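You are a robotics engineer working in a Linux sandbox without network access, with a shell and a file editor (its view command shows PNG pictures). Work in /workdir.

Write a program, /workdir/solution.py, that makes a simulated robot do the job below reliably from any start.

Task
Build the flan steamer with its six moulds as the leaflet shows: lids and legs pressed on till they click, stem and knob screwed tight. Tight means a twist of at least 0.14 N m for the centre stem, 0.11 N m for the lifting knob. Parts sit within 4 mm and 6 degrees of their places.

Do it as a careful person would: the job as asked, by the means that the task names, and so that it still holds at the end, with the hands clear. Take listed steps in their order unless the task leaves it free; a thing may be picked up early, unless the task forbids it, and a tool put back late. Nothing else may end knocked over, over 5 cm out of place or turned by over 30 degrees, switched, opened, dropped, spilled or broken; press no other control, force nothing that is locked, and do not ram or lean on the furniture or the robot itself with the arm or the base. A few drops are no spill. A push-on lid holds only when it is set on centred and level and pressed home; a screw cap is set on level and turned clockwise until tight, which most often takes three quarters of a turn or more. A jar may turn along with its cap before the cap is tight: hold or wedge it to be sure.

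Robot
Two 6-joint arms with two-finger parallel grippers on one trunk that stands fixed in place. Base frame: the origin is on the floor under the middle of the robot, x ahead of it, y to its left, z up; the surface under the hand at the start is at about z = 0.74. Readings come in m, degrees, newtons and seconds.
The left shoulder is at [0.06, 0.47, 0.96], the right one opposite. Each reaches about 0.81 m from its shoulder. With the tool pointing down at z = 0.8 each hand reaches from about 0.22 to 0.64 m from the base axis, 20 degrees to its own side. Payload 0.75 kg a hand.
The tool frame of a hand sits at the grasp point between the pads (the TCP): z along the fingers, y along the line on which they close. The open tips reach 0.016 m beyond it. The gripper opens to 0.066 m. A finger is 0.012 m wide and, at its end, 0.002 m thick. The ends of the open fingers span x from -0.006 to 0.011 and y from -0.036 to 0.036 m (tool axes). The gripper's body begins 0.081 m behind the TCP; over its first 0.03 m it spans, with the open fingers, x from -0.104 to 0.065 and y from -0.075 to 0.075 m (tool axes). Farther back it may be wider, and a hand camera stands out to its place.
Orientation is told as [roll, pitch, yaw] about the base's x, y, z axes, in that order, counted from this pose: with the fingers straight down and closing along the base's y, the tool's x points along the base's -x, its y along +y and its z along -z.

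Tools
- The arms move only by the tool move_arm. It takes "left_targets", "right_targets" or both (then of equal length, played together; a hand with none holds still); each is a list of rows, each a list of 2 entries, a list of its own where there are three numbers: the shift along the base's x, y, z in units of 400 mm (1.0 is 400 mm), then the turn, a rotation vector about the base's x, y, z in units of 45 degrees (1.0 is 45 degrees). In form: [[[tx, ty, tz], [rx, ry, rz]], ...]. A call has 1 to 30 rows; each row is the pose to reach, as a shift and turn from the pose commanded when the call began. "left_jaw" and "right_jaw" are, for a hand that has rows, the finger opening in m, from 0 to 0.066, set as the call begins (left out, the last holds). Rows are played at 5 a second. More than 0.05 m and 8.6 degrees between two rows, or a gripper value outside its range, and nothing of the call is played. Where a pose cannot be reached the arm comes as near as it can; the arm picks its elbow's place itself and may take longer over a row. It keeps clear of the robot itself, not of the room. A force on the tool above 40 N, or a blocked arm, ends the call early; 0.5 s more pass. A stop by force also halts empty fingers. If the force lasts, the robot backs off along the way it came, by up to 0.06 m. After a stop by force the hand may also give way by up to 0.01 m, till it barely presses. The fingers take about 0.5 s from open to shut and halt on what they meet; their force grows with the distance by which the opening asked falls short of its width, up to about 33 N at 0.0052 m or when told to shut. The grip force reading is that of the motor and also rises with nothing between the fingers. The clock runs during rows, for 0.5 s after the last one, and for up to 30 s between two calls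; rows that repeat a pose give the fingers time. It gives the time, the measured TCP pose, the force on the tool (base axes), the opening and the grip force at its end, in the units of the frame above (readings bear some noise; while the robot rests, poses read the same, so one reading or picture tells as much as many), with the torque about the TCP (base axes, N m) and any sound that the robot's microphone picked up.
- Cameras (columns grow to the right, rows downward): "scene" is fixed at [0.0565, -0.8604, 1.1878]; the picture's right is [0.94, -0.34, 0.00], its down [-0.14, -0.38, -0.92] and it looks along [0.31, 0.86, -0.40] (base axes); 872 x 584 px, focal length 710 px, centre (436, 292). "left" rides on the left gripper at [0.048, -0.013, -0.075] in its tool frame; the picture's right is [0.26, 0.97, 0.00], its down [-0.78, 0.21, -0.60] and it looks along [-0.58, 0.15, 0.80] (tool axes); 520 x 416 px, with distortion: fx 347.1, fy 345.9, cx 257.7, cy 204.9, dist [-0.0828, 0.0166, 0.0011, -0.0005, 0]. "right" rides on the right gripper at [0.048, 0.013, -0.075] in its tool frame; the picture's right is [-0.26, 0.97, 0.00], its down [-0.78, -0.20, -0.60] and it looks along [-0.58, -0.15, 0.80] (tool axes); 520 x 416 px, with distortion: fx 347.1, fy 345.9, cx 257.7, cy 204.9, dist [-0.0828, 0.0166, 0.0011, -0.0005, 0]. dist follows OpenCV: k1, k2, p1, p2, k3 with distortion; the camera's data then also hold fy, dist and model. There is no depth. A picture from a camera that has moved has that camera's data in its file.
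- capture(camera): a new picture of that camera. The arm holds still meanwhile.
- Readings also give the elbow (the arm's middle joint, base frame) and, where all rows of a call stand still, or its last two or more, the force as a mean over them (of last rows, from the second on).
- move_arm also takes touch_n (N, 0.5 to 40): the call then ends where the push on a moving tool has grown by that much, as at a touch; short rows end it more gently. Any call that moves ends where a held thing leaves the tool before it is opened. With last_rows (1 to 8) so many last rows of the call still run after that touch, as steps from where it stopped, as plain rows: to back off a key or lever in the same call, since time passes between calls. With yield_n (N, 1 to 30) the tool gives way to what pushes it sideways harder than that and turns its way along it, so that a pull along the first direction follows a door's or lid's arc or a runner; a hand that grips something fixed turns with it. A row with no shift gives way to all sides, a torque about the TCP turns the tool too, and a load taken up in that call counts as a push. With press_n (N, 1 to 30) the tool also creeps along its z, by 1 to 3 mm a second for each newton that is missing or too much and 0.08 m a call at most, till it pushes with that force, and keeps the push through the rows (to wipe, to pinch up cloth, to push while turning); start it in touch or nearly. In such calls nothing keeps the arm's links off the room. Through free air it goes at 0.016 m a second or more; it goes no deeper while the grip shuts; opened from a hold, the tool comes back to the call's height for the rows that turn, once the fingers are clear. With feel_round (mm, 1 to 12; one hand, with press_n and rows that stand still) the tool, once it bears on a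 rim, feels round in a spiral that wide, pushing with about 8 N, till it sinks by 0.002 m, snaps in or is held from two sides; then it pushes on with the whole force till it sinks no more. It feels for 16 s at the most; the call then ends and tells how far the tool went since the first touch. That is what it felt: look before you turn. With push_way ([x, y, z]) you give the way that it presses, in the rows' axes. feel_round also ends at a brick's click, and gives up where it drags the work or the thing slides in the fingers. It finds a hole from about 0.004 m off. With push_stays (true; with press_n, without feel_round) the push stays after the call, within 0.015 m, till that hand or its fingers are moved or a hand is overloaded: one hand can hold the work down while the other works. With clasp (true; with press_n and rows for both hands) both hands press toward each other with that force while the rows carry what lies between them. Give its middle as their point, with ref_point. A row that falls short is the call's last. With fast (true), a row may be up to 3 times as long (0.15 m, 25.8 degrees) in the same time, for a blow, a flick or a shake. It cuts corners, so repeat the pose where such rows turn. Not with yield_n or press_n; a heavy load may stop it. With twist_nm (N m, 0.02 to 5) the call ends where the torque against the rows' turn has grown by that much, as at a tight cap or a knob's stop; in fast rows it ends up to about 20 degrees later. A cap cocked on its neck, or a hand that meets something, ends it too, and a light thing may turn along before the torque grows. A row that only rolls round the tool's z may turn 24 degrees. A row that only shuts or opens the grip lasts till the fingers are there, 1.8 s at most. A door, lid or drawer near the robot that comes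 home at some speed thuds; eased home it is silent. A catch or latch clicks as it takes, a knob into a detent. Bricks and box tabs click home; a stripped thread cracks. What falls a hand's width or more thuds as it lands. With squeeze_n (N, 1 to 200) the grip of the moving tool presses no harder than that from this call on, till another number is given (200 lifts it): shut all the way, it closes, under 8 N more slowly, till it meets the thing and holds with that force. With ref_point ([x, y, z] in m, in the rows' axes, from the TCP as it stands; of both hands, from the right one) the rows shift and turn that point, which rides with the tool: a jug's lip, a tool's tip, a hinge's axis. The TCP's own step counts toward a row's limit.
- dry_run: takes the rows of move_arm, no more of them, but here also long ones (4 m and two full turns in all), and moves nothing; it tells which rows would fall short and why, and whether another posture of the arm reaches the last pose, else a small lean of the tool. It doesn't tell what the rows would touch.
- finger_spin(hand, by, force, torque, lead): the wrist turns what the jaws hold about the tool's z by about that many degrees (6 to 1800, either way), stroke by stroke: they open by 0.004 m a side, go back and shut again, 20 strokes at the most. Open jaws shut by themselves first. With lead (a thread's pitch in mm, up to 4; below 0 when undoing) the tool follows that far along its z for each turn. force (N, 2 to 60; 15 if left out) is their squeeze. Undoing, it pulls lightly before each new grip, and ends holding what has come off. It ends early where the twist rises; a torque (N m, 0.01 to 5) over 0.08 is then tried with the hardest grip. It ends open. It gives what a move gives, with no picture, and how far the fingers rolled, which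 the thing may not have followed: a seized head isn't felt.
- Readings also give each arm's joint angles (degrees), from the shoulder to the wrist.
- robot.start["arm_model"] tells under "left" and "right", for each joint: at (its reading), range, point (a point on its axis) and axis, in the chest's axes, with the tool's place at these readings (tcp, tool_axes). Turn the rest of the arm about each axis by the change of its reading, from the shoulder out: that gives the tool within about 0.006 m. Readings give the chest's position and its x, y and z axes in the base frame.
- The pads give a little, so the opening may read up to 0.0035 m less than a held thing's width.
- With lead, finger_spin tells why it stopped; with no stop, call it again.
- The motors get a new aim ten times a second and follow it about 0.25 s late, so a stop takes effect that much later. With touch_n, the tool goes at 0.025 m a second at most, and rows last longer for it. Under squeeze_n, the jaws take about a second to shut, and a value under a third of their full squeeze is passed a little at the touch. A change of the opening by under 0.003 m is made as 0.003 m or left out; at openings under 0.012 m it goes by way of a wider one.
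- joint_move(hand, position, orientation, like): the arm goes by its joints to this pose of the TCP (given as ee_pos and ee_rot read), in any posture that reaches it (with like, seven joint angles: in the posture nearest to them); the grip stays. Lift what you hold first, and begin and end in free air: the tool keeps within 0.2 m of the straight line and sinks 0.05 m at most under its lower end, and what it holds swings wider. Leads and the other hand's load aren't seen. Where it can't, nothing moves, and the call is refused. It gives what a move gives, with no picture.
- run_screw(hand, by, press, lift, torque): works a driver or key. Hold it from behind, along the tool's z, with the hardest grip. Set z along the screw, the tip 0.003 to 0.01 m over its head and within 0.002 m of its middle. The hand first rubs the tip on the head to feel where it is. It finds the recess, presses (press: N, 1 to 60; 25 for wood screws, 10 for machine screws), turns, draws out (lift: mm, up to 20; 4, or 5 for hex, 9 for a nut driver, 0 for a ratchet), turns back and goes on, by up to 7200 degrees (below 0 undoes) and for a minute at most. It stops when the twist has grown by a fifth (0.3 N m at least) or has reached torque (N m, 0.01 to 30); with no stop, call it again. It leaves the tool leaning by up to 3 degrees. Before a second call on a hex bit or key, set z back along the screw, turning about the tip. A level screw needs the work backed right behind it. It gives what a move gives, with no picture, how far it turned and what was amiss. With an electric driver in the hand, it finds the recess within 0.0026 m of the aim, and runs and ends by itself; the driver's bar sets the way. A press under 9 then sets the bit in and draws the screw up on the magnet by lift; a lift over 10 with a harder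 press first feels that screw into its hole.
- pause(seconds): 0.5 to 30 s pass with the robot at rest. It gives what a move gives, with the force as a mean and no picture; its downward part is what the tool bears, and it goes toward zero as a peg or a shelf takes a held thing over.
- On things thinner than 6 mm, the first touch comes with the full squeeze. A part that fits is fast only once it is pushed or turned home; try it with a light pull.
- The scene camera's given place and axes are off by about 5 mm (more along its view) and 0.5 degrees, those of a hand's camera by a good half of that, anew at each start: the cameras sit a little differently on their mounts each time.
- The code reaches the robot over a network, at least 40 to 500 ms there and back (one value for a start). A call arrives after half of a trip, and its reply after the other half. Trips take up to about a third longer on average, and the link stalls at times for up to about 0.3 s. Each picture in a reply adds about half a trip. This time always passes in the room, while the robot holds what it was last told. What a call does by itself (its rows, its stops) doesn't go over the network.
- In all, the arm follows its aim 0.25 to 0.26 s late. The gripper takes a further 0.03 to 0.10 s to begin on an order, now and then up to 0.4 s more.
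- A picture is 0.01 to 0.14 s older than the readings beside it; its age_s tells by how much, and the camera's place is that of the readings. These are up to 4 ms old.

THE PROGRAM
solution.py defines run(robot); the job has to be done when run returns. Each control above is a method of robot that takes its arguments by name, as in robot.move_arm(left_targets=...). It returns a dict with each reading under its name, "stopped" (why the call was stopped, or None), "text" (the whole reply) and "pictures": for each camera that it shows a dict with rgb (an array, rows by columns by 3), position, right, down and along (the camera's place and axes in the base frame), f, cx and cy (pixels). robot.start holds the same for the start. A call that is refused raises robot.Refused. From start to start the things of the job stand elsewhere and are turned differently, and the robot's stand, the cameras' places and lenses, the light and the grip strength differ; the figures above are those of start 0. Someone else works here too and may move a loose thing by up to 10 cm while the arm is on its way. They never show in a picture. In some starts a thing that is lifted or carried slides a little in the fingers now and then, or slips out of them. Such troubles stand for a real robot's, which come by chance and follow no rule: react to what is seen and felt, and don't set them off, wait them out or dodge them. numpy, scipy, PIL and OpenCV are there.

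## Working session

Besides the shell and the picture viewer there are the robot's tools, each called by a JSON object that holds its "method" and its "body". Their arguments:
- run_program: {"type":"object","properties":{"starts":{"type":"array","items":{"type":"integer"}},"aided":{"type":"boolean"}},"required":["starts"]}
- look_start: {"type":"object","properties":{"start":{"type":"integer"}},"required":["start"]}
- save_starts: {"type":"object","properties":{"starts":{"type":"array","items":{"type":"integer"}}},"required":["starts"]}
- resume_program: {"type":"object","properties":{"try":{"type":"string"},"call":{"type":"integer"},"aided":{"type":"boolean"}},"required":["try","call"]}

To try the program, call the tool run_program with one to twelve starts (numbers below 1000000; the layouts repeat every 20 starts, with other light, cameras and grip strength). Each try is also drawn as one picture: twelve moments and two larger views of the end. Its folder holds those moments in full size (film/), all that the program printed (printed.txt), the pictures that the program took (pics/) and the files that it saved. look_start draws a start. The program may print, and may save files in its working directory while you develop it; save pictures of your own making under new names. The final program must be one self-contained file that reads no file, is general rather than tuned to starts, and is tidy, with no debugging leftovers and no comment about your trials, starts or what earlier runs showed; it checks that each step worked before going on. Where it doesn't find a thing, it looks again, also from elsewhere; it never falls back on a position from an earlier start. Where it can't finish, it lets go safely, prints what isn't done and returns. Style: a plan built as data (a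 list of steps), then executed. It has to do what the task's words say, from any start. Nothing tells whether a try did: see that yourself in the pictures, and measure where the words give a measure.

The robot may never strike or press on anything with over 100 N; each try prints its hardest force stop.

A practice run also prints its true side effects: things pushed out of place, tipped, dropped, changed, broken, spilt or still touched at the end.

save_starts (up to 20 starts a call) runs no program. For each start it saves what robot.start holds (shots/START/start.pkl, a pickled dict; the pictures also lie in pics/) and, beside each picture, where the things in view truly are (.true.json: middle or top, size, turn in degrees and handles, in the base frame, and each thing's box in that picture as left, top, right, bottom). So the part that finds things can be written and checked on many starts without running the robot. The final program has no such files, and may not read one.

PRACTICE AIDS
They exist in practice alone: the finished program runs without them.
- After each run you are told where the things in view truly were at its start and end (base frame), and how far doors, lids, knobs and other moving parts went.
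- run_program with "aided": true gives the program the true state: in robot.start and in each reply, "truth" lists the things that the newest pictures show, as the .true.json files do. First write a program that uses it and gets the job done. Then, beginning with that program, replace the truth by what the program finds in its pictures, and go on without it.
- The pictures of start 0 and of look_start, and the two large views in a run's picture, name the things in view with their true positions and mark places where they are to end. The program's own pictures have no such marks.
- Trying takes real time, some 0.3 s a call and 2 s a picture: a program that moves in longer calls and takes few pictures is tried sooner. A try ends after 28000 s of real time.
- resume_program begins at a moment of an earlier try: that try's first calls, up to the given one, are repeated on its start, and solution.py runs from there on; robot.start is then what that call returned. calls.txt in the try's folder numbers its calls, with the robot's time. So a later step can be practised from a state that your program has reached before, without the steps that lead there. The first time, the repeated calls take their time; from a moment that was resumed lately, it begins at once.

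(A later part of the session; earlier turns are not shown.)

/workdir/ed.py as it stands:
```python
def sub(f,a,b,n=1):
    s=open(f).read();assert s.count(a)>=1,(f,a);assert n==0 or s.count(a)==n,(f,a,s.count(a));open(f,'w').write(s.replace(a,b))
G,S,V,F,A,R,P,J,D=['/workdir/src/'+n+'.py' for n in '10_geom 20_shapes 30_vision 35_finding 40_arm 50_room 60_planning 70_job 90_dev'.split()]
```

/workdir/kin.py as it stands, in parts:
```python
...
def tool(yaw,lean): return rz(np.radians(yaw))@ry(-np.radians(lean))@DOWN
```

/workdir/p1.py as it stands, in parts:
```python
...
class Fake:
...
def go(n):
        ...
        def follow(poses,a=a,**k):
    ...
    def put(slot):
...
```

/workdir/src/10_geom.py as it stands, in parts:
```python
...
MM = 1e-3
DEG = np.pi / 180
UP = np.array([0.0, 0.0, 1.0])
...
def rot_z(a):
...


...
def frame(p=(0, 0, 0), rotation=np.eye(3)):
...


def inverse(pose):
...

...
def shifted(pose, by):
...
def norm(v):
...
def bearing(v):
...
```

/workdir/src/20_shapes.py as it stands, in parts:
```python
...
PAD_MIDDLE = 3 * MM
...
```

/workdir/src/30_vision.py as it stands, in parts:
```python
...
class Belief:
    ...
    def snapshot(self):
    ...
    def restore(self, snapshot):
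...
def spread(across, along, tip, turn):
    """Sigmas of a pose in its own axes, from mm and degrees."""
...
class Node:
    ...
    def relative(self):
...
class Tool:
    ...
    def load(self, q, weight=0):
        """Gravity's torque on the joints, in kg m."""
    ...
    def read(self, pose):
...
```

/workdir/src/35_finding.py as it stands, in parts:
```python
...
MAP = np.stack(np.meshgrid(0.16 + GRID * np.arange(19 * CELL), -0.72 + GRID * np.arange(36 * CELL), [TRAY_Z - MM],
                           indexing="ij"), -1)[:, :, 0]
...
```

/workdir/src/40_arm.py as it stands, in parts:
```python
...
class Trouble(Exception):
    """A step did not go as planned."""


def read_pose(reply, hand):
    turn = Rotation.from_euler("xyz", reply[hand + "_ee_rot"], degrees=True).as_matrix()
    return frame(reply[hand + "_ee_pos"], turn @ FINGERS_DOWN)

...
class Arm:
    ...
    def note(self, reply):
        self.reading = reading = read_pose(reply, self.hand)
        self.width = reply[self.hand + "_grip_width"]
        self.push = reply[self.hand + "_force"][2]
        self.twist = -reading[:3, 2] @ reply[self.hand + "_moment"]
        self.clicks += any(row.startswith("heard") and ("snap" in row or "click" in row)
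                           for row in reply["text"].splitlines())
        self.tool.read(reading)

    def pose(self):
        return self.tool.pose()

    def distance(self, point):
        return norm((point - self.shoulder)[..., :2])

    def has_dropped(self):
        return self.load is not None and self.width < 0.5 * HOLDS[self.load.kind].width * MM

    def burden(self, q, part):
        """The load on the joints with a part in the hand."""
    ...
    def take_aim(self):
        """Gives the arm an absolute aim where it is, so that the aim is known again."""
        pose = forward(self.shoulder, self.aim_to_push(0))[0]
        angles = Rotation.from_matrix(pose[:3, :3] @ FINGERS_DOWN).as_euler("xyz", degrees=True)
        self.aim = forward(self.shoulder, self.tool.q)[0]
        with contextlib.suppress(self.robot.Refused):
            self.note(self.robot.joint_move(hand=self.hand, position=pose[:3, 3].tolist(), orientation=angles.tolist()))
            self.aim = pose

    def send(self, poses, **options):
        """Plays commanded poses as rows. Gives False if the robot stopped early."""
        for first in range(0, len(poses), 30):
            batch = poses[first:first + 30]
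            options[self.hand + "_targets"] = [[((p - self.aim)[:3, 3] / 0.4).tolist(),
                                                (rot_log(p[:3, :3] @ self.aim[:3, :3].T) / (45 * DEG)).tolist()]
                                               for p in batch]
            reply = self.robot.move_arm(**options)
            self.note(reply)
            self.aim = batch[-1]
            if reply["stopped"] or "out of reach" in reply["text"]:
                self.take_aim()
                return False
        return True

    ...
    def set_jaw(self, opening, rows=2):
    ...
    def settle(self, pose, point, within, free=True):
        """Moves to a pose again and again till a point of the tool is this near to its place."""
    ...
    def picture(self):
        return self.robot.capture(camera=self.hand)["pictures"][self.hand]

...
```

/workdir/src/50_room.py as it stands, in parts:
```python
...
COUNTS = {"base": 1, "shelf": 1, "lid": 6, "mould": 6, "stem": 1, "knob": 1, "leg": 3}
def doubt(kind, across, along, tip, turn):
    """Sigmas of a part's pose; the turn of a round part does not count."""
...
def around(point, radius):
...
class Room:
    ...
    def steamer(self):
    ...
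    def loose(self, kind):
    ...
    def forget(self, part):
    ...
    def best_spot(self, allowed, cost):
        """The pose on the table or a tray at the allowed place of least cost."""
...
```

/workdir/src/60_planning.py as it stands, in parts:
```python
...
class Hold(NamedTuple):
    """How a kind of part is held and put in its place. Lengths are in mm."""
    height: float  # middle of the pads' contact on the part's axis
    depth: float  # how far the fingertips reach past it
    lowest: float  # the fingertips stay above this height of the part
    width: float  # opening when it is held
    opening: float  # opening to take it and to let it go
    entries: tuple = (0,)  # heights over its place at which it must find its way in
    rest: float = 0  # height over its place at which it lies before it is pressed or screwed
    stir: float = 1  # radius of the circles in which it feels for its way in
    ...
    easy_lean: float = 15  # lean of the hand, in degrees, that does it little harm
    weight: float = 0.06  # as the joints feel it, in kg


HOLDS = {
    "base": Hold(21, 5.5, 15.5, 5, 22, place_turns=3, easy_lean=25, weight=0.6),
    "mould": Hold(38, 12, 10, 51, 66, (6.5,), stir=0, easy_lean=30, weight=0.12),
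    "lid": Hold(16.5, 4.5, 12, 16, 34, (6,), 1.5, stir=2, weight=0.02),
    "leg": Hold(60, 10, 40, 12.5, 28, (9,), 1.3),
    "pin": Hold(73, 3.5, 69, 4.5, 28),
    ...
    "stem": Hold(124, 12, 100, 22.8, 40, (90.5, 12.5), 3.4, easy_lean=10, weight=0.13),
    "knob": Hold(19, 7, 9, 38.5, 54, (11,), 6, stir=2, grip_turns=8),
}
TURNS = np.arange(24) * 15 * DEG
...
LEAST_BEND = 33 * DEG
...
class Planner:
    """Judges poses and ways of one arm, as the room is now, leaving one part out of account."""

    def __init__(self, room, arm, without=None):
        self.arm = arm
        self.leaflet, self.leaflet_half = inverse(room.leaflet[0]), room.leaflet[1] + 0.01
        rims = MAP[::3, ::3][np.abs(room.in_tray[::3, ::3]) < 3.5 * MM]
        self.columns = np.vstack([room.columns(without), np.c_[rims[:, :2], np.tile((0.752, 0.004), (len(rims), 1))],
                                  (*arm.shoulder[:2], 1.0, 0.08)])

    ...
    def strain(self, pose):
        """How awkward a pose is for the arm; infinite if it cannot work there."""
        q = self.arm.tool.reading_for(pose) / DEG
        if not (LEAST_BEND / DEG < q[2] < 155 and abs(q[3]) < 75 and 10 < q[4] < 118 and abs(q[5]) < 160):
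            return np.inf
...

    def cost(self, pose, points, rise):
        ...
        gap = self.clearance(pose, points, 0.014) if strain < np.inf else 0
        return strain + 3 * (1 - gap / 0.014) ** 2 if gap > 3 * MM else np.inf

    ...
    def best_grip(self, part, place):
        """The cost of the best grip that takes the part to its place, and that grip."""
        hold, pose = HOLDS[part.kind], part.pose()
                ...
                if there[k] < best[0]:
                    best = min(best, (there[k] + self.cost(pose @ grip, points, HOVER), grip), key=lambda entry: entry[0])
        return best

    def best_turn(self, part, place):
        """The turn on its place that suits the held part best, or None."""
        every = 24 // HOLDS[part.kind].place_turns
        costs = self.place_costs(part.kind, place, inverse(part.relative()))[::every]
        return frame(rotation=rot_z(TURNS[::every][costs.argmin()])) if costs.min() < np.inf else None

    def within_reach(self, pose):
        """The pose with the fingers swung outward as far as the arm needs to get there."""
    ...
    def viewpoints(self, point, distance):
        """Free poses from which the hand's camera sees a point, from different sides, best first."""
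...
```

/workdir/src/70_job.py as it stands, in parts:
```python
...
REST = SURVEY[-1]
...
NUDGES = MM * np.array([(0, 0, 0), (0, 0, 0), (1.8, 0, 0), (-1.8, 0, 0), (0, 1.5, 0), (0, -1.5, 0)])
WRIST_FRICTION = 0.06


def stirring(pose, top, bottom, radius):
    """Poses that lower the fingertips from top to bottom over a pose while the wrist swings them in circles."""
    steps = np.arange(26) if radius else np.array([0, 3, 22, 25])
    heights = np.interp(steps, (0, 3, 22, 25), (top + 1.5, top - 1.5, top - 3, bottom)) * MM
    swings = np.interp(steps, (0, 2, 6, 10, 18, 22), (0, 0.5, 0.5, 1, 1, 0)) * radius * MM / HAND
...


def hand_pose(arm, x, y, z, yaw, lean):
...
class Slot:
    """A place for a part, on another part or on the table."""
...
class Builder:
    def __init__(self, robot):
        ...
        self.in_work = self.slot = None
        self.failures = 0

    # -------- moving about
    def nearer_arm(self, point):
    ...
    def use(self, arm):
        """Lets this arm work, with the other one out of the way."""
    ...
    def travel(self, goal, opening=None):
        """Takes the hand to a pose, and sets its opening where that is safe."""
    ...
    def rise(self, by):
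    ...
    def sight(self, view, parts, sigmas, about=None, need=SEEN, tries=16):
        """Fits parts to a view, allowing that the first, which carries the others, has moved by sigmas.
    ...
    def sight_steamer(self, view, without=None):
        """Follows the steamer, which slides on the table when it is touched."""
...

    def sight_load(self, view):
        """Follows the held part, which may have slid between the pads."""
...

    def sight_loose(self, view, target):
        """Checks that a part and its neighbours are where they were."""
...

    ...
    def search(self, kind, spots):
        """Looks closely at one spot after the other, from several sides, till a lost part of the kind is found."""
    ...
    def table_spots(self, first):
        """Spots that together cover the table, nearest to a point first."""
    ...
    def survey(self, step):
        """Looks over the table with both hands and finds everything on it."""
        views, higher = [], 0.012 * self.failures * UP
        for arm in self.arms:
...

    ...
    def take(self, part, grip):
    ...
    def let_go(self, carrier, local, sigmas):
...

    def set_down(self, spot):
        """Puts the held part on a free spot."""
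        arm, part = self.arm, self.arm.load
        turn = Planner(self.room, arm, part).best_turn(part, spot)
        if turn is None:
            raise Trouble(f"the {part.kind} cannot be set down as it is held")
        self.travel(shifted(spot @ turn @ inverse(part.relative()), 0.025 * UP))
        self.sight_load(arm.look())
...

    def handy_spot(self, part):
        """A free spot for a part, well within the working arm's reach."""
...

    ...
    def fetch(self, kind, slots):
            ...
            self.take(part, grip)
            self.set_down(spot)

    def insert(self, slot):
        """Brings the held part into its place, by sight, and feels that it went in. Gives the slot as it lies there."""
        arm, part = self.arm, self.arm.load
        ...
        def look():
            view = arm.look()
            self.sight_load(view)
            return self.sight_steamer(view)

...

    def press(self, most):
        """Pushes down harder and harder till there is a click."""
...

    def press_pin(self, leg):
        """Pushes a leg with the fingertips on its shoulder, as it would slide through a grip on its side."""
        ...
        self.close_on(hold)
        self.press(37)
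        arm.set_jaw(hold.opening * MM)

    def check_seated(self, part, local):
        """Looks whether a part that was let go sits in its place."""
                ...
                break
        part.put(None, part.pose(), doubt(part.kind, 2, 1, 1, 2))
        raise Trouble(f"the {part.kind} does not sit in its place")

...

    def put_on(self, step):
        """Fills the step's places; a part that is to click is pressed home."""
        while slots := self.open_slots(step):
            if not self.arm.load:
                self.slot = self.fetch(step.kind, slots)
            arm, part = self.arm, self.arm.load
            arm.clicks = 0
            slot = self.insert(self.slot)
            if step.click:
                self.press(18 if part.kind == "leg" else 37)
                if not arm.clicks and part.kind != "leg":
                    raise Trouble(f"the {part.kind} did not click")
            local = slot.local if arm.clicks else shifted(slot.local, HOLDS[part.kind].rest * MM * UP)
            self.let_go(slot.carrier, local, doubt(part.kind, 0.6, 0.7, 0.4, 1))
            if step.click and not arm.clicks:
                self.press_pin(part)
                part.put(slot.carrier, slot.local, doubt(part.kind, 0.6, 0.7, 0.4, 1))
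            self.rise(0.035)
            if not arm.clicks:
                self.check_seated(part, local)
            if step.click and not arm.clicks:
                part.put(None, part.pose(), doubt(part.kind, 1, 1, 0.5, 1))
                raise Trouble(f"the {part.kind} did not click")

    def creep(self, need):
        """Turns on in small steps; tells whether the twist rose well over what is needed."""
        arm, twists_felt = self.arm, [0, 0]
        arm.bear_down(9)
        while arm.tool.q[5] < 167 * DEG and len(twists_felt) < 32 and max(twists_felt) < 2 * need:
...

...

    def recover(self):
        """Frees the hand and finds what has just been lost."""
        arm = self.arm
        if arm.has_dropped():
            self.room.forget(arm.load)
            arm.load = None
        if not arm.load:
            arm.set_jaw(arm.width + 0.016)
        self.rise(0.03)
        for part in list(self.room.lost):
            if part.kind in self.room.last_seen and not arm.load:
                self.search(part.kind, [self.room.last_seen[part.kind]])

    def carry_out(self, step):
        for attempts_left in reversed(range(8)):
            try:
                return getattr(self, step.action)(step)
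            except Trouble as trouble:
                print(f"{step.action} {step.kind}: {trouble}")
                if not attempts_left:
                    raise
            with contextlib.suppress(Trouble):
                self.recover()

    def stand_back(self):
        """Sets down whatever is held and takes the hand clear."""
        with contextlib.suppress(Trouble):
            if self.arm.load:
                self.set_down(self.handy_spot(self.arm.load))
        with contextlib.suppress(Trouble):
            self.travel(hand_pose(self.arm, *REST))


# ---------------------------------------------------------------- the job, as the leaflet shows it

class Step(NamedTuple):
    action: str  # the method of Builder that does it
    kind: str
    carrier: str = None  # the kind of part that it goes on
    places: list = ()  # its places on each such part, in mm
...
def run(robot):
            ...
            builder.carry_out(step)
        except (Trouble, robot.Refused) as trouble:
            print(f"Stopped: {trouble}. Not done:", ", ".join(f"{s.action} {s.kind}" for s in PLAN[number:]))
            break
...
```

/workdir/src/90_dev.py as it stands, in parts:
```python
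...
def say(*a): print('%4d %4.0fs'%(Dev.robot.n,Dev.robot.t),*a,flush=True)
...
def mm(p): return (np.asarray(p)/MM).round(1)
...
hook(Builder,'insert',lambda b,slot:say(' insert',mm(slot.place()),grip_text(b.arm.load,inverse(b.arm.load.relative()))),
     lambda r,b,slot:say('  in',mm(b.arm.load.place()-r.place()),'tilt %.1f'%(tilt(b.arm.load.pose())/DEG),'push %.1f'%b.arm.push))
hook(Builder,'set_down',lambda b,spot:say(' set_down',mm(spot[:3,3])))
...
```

View /workdir/tmp/a.png

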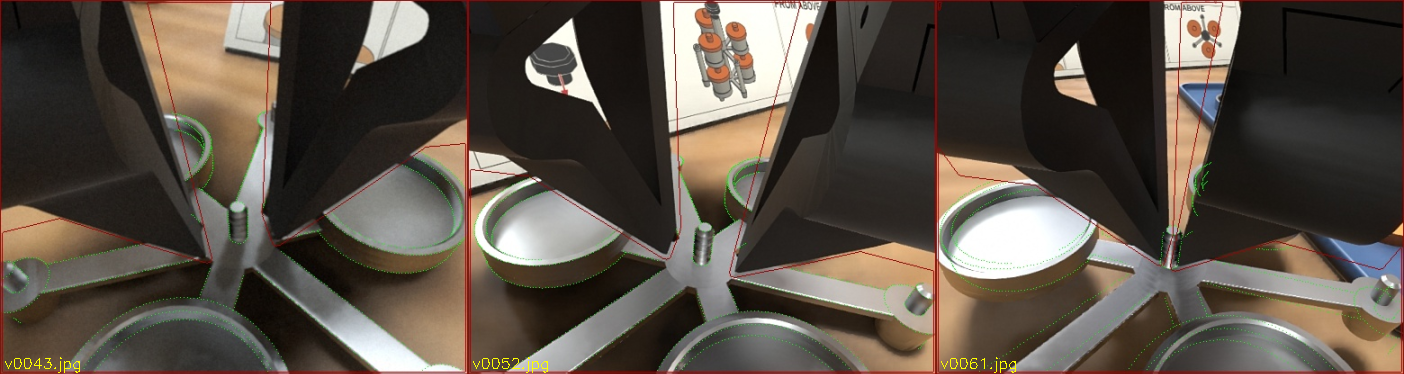

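```bash
cd /workdir
python - <<'E'
from ed import *
# ---- arm
sub(A,'''        self.clicks += any(row.startswith("heard") and ("snap" in row or "click" in row)
                           for row in reply["text"].splitlines())
        self.tool.read(reading)
''','''        self.tool.read(reading)

    def ask(self, control, **arguments):
        """Calls the robot, and counts the clicks that it heard meanwhile."""
        try:
            reply = getattr(self.robot, control)(**arguments)
        except self.robot.Refused as refusal:
            raise Trouble(f"{control} was refused: {refusal}") from None
        self.clicks += any(row.startswith("heard") and ("snap" in row or "click" in row)
                           for row in reply["text"].splitlines())
        return reply
''')
sub(A,'''        with contextlib.suppress(self.robot.Refused):
            self.note(self.robot.joint_move(hand=''','''        with contextlib.suppress(Trouble):
            self.note(self.ask("joint_move", hand=''')
sub(A,"reply = self.robot.move_arm(**options)",'reply = self.ask("move_arm", **options)')
sub(A,'self.robot.capture(camera=self.hand)','self.ask("capture", camera=self.hand)')
sub(A,'''    """A step did not go as planned."""
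''','''    """A step did not go as planned."""


class DeadEnd(Exception):
    """Trying again would not help."""
''')
# ---- planner
sub(P,'''    """Judges poses and ways of one arm, as the room is now, leaving one part out of account."""

    def __init__(self, room, arm, without=None):
        self.arm = arm
''','''    """Judges poses and ways of one arm, as the room is now, leaving one part out of account.
    A lenient one accepts a straighter arm and narrower gaps."""

    def __init__(self, room, arm, without=None, lenient=False):
        self.arm = arm
        self.least_bend, self.least_gap = (LEAST_BEND - 9 * DEG, 0.5 * MM) if lenient else (LEAST_BEND, 3 * MM)
''')
sub(P,"if not (LEAST_BEND / DEG < q[2] < 155","if not (self.least_bend / DEG < q[2] < 155")
sub(P,"if gap > 3 * MM else","if gap > self.least_gap else")
sub(P,'1.5, stir=2, weight','1.5, stir=2.5, weight')
sub(P,'6, stir=2, grip_turns','6, stir=2.5, grip_turns')
# ---- job
sub(J,"(top + 1.5, top - 1.5, top - 3, bottom)","(top + 1.5, top - 1.2, top - 2.7, bottom)")
sub(J,"        self.failures = 0\n","        self.attempt = 0\n")
sub(J,"0.012 * self.failures * UP","0.012 * (self.attempt % 4) * UP")
s=open(J).read()
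def between(a,b,new):
    global s
    i=s.index(a);j=s.index(b,i);s=s[:i]+new+s[j:]
between("    def sight_load(self","    def sight_loose(",'''    def find_steamer(self):
        """Looks from high up for the steamer, which someone may have moved."""
        arm, base, parts = self.arm, self.room.base, self.room.steamer()
        was = base.relative()
        self.rise(0.08)
        for pose in Planner(self.room, arm).viewpoints(base.place() + 0.05 * UP, 0.34)[:3]:
            self.travel(pose)
            view, known = arm.look(), self.belief.snapshot()
            for shift in [np.zeros(3)] + [rot_z(turn) @ (0.07, 0, 0) for turn in TURNS[::3]]:
                base.put(None, shifted(was, shift), np.zeros(6))
                if (self.sight(view, parts, spread(20, 1.5, 0.2, 25), need=0.65, tries=200) or 0) >= 0.65:
                    return
            base.put(None, was, spread(1, 1, 0.1, 1))
        raise Trouble("the steamer was not found")

    def sight_load(self, view):
        """Follows the held part, which may have slid between the pads or been twisted in them."""
        part, pads = self.arm.load, self.arm.pose() @ frame((PAD_MIDDLE, 0, 8 * MM))
        known = self.belief.snapshot()
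        best = self.sight(view, [part], spread(0.1, 0.1, 0.1, 0.05), need=0.5) or 0
        for sigmas, about, least in (((3 * MM, 0.3 * MM, 4 * MM, 0.3 * DEG, 6 * DEG, 0), pads, 0.5),
                                     (doubt(part.kind, 2.5, 4, 4, 8), None, 0.63)):
            if best < 0.57:
                fitted, need = self.belief.snapshot(), max(least, best + 0.12)
                self.belief.restore(known)
                if (share := self.sight(view, [part], sigmas, about, need, 150) or 0) >= need:
                    best = share
                else:
                    self.belief.restore(fitted)

''')
s=s.replace("            view, known = arm.look(), self.belief.snapshot()\n","            view = arm.look()\n")
between("    def handy_spot(","    def press(self",'''    def handy_spot(self, arm, part):
        """A free spot for a part, well within an arm's reach."""
        room, radius = self.room, part.shape.radius
        gaps = room.gaps(part)
        allowed = ((room.in_table > radius) & (np.abs(room.in_tray) > radius + 0.015) & (gaps > radius + 0.025)
                   & ~around(room.base.place(), 0.13 + radius))
        return room.best_spot(allowed, np.abs(arm.distance(MAP) - 0.42) + 0.2 * norm(MAP - part.place())
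                              - 2 * np.minimum(gaps - radius, 0.06))

    def choices(self, kind):
        """Loose parts of a kind with an arm to take them, best first: the nearer arm, then the part last handled,
        then the side that has more of them, then the nearest."""
        if not self.room.loose(kind):
            self.search(kind, self.table_spots(self.room.last_seen.get(kind, self.room.base.place())))
        parts = self.room.loose(kind)
        if not parts:
            raise DeadEnd(f"no {kind} was found")
        nearer = {part: self.nearer_arm(part.place()) for part in parts}

        def rank(choice):
            part, arm = choice
            return (arm is not nearer[part], part is not self.in_work, -list(nearer.values()).count(arm),
                    arm.distance(part.place()))

        return sorted(itertools.product(parts, self.arms), key=rank)

    def next_move(self, kind, slots):
        """An arm, a part, a grip, and the slot that the grip suits; failing that, a handier spot for the part."""
        for lenient in (False, True):
            for part, arm in self.choices(kind):
                planner = Planner(self.room, arm, part, lenient)
                shared = any(self.nearer_arm(other.place()) is not arm for other in self.room.loose(kind))
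                places = sorted(slots, key=lambda slot: arm.distance(slot.place()), reverse=not shared)
                with contextlib.suppress(Trouble):
                    spot = self.handy_spot(arm, part)
                    places += [Slot(None, spot)] * bool(norm(spot[:3, 3] - part.place()) > 0.03 and kind != "stem")
                for place in places:
                    if (grip := planner.best_grip(part, place.pose())) is not None:
                        return arm, part, grip, place
        raise Trouble(f"there is no way to take a {kind} to its place")

    def fetch(self, kind, slots):
        """Takes up a part of the kind with a grip that suits one of the slots, which it gives."""
        for _ in range(2 + COUNTS[kind]):
            arm, part, grip, place = self.next_move(kind, slots)
            self.use(arm)
            self.take(part, grip)
            if place in slots:
                return place
            self.set_down(place.pose())
        raise Trouble(f"no {kind} can be taken to its place")

    def insert(self, slot):
        """Brings the held part into its place, by sight, and feels and sees that it went in."""
        arm, part = self.arm, self.arm.load
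        hold, planner = HOLDS[part.kind], Planner(self.room, arm, part, lenient=True)

        def goal(height, nudge=np.zeros(3)):
            pose = shifted(slot.pose(), height * MM * UP) @ inverse(part.relative())
            return shifted(pose, rot_z(bearing(pose[:3, 0])) @ nudge)

        def look():
            view = arm.look()
            self.sight_load(view)
            return self.sight_steamer(view)

        def is_below(height):
            off = (part.place() - slot.place()) / MM
            return off[2] < height and norm(off[:2]) < 3.5

        self.travel(planner.within_reach(goal(hold.entries[0] + 22)))
        seen = look()
        for entry in hold.entries:
            depth = max(entry - 6, hold.rest - 1.5)
            inside = (entry + max(depth, hold.rest)) / 2
            for nudge in NUDGES:
                if planner.strain(goal(entry + 4)) == np.inf:
                    raise Trouble(f"the {part.kind} has turned too far in the fingers")
                arm.go(goal(entry + 4), 0.008, free=False)
                if not look() and not seen:
                    self.find_steamer()
                    raise Trouble("the steamer was not where it had been")
                arm.settle(goal(entry + 3, nudge), part.relative()[:3, 3], 0.7 * MM, entry == hold.entries[0])
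                arm.follow(stirring(goal(0, nudge), entry, depth, hold.stir), rest=2, free=False)
                look()
                if arm.clicks or is_below(inside):
                    break
            else:
                raise Trouble(f"the {part.kind} does not go in")
        if depth > hold.rest:
            arm.go(goal(hold.rest - 1.5), 0.003, rest=2, free=False)

''')
between("        part.put(None, part.pose(), doubt(part.kind, 2, 1, 1, 2))\n","        raise Trouble(f\"the {part.kind} does not sit","")
between("    def put_on(self","    def creep(",'''    def put_on(self, step):
        """Fills the step's places; a part that is to click is pressed home."""
        hold = HOLDS[step.kind]
        while slots := self.open_slots(step):
            if not self.arm.load:
                self.slot = self.fetch(step.kind, slots)
            arm, part = self.arm, self.arm.load
            slot = Slot(self.slot.carrier, self.slot.local @ self.turn_for(self.slot.pose()))
            arm.clicks = 0
            try:
                self.insert(slot)
                if step.click:
                    self.press(hold.press)
            except Trouble:
                if not (step.click and arm.clicks):
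                    raise
            if step.click and not arm.clicks and part.kind != "leg":
                raise Trouble(f"the {part.kind} did not click")
            local = slot.local if step.click else shifted(slot.local, hold.rest * MM * UP)
            self.let_go(slot.carrier, local, doubt(part.kind, 0.6, 0.7, 0.4, 1))
            if step.click and not arm.clicks:
                self.press_pin(part)
            self.rise(0.035)
            if not step.click:
                self.check_seated(part, local)
            self.in_work = None

''')
between("    def recover(self)","# ---------------------------------------------------------------- the job, as",'''    def recover(self):
        """Frees the hand, so that the part in work is taken anew, and finds what has just been lost."""
        arm, part = self.arm, self.in_work
        if arm.has_dropped():
            self.room.forget(part)
            arm.load = None
        elif part and isinstance(part.parent, Part):
            part.put(None, part.pose(), doubt(part.kind, 2, 1, 1, 2))
        if not arm.load:
            arm.set_jaw(arm.width + 0.016)
        self.rise(0.03)
        if arm.load and part.kind not in ("base", "stem"):
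            self.set_down(self.handy_spot(arm, part))
        for part in list(self.room.lost):
            if part.kind in self.room.last_seen and not arm.load:
                self.search(part.kind, [self.room.last_seen[part.kind]])

    def carry_out(self, step):
        for self.attempt in range(ATTEMPTS):
            try:
                return getattr(self, step.action)(step)
            except Trouble as trouble:
                print(f"{step.action} {step.kind}: {trouble}")
            for _ in range(2):
                with contextlib.suppress(Trouble):
                    self.recover()
                    break
        raise DeadEnd(f"{ATTEMPTS} attempts failed")

    def stand_back(self):
        """Sets down whatever is held and takes the hand clear."""
        with contextlib.suppress(Trouble):
            if self.arm.load:
                self.set_down(self.handy_spot(self.arm, self.arm.load))
        with contextlib.suppress(Trouble):
            self.travel(hand_pose(self.arm, *REST))


''')
open(J,'w').write(s)
sub(J,"WRIST_FRICTION = 0.06\n","WRIST_FRICTION = 0.06\nATTEMPTS = 12\n")
sub(J,'''    def set_down(self, spot):
        """Puts the held part on a free spot."""
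        arm, part = self.arm, self.arm.load
        turn = Planner(self.room, arm, part).best_turn(part, spot)
        if turn is None:
            raise Trouble(f"the {part.kind} cannot be set down as it is held")
''','''    def turn_for(self, place):
        return Planner(self.room, self.arm, self.arm.load, lenient=True).best_turn(place)

    def set_down(self, spot):
        """Puts the held part on a free spot."""
        arm, part, turn = self.arm, self.arm.load, self.turn_for(spot)
''')
sub(J,'''        self.press(37)
        arm.set_jaw(hold.opening * MM)
''','''        self.press(hold.press)
        arm.set_jaw(hold.opening * MM)
        if not arm.clicks:
            raise Trouble("the leg did not click")
''')
sub(J,'''        self.set_down(spot)

    def open_slots''','''        self.set_down(spot)
        self.in_work = None

    def open_slots''')
sub(J,"except (Trouble, robot.Refused) as trouble:\n            print(f\"Stopped: {trouble}.","except DeadEnd as reason:\n            print(f\"Stopped: {reason}.")
sub(P,'''    def best_turn(self, part, place):
        """The turn on its place that suits the held part best, or None."""
        every''','''    def best_turn(self, place):
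        """The turn on its place that suits the held part best."""
        part = self.arm.load
        every''')
sub(P,'''        return frame(rotation=rot_z(TURNS[::every][costs.argmin()])) if costs.min() < np.inf else None
''','''        if costs.min() == np.inf:
            raise Trouble(f"the {part.kind} cannot be put there as it is held")
        return frame(rotation=rot_z(TURNS[::every][costs.argmin()]))
''')
sub(P,'''"""The cost of the best grip that takes the part to its place, and that grip."""''','''"""The best grip that takes the part to its place, or None."""''')
sub(P,'''key=lambda entry: entry[0])
        return best
''','''key=lambda entry: entry[0])
        return best[1]
''')
sub(P,"    weight: float = 0.06","    press: float = 37  # the most that it is pushed with to make it click, in N as read\n    weight: float = 0.06")
sub(P,'(9,), 1.3),','(9,), 1.3, press=18),')
sub(D,"lambda r,b,slot:say('  in',mm(b.arm.load.place()-r.place())","lambda r,b,slot:say('  in',mm(b.arm.load.place()-slot.place())")
E
cat p1.py; grep -n "def tighten" -A36 src/70_job.py | head -5
```

```text
"""Offline planner test on the 20 layouts."""
from dev import *
import io,contextlib
class Fake:
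    def __init__(s,n): s.start=pickle.load(open('shots/%d/start.pkl'%n,'rb'))
def go(n):
  with contextlib.redirect_stdout(io.StringIO()) as o:
    T=truth(n);b=Builder(Fake(n));room=b.room;dice=np.random.default_rng(n)
    off=max([t[1] for t in T if t[0]=='leg'],key=lambda p:p[0])-(.509,-.379,0);off[2]=0
    box=lambda x0,x1,y0,y1:np.array([((np.array([x,y,0])+off-MAP[0,0])/GRID)[1::-1] for x,y in((x0,y0),(x1,y0),(x1,y1),(x0,y1))]).round().astype(np.int32)
    trays=[box(.225,.55,.095,.385),box(.225,.55,-.46,-.165)]
    room.in_tray=depth_inside(trays);room.in_table=depth_inside([cv2.convexHull(np.vstack(trays))[:,0]])
    room.leaflet=frame(off+(.62,-.04,.74)),.205
    for k,c,yaw in T:
        k={'lifting knob':'knob','centre stem':'stem'}.get(k,k)
        p=next((p for p in room.lost if p.kind==k),None)
        if p is None: continue
        p.put(None,frame((*c[:2],room.floor(c)[0]),rot_z((yaw+90)*DEG)),np.zeros(6));room.lost.remove(p);room.parts.append(p)
    print('L%d'%n,'lost',[p.kind for p in room.lost],end=' ')
    for a in b.arms:
        a.camera.local=inverse(a.reading)@picture_pose(a.robot.start['pictures'][a.hand])
        def follow(poses,a=a,**k):
            for p in poses:
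                if a.tool.reading_for(p)[2]<25*DEG: print('!reach',end=' ')
            a.reading=poses[-1];a.tool.read(poses[-1]);a.width=a.width
        a.follow=follow;a.set_jaw=lambda w,rows=2,a=a:setattr(a,'width',w);follow([hand_pose(a,*REST)])
    def take(part,grip):
        a=b.arm;b.travel(shifted(part.pose()@grip,HOVER*UP),HOLDS[part.kind].opening*MM);a.go(part.pose()@grip)
        print(part.kind[:2]+a.hand[0].upper()+grip_text(part,grip).split()[-1],end=' ')
        part.put(a.tool,inverse(a.pose())@part.pose(),np.zeros(6));a.load=part;b.rise(.025)
    def put(slot):
        a=b.arm;part=a.load;turn=Planner(room,a,part).best_turn(part,slot.pose());slot=Slot(slot.carrier,slot.local@turn)
        g=slot.pose()@inverse(part.relative());b.travel(shifted(g,(HOLDS[part.kind].entries[0]+22)*MM*UP));a.go(g)
        part.put(slot.carrier,slot.local,np.zeros(6));a.load=None;b.rise(.035)
    b.take=take;b.set_down=lambda spot:(print('down',(spot[:2,3]/MM).round().astype(int),end=' '),put(Slot(None,spot)))
    t0=time.time()
    try:
        b.set_up(None)
        for step in PLAN:
            if step.action=='put_on':
                while slots:=b.open_slots(step): put(b.fetch(step.kind,slots))
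            if step.action=='tighten':
                p=[p for p in room.parts if p.kind==step.kind][0]
                print('q3',[int(a.tool.reading_for(frame(p.place())@grip_pose(HOLDS[p.kind],0,0,0))[2]/DEG) for a in b.arms],end=' ')
    except Exception as e: print('FAIL',repr(e),traceback.format_exc()[-300:] if not isinstance(e,Trouble) else '',end=' ')
    print('%.0fs'%(time.time()-t0),end='')
  return o.getvalue()
if __name__=='__main__':
    from multiprocessing import Pool
    for o in Pool(2).imap(go,[int(x) for x in sys.argv[1:]] or range(20)): print(o)
433:    def tighten(self, step):
434-        """Screws a part down, stroke by stroke, bearing on it so that the steamer does not turn along."""
435-        part, hold = next(part for part in self.room.steamer() if part.kind == step.kind), HOLDS[step.kind]
436-
437-        def upright(arm):
```

```bash
cd /workdir; ls; wc -l src/*; cat build.sh
```

```text
__pycache__
a1.py
a2.py
a3.py
build.sh
dev.py
ed.py
ex
exp.py
explib.py
f1.py
f2.py
g1.py
g2.py
g3.py
g4.py
g5.py
g6.py
g7.py
h1.py
h2.py
h3.py
k1.py
k2.py
k3.py
k4.py
k5.py
k6.py
k7.py
k8.py
kin.py
l1.py
mont.py
old
p1.py
pics
plot.py
runs
s1.py
s2.py
s3.py
shots
show.py
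solution.py
src
st.py
start0
tmp
vis0.py
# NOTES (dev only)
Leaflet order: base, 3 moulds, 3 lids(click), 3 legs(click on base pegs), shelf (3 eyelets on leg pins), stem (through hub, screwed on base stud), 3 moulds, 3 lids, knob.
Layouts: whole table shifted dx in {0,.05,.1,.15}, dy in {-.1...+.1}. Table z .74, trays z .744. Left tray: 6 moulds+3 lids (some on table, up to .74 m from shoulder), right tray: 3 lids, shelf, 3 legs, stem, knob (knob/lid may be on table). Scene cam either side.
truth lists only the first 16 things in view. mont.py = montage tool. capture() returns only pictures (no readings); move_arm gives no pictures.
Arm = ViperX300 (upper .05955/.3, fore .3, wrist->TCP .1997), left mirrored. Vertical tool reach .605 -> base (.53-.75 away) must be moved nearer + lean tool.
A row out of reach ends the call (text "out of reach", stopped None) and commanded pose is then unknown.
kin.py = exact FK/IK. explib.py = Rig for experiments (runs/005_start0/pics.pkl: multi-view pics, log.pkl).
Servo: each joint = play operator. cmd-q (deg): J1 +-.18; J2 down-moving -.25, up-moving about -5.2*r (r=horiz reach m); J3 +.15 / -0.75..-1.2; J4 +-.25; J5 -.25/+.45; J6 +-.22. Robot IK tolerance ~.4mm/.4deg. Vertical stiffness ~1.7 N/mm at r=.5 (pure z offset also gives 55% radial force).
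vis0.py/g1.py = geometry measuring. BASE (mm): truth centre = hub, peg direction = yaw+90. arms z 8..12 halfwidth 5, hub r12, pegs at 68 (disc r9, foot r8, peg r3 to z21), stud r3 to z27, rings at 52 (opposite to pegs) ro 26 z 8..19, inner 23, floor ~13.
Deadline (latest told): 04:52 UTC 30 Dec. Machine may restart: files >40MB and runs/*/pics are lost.
True vs read pose: constant joint offsets (up to 3.5deg, TCP pos err small) + small flex + camera mount (~3mm) explain to .5mm/.15deg -> self-calibrate with EKF.
DESIGN: src/*.py concatenated by build.sh. One EKF (arm offsets/flex/mount/play + 6dof parts, parent = world/hand/part), edge-model fitting. Move base near table edge first; lean tool outward about closing axis when out of reach; relay far moulds.
  139 src/10_geom.py
  124 src/20_shapes.py
  351 src/30_vision.py
   98 src/35_finding.py
  196 src/40_arm.py
  148 src/50_room.py
  178 src/60_planning.py
  542 src/70_job.py
  111 src/90_dev.py
 1887 total
#!/bin/bash
# build.sh [experiment file]: dev build; without argument the final build
cd /workdir
if [ -z "$1" ]; then cat $(ls src/*.py | grep -v 90_dev) > solution.py; else cat src/*.py "$@" > solution.py; fi
python -m py_compile solution.py && wc -l solution.py
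```

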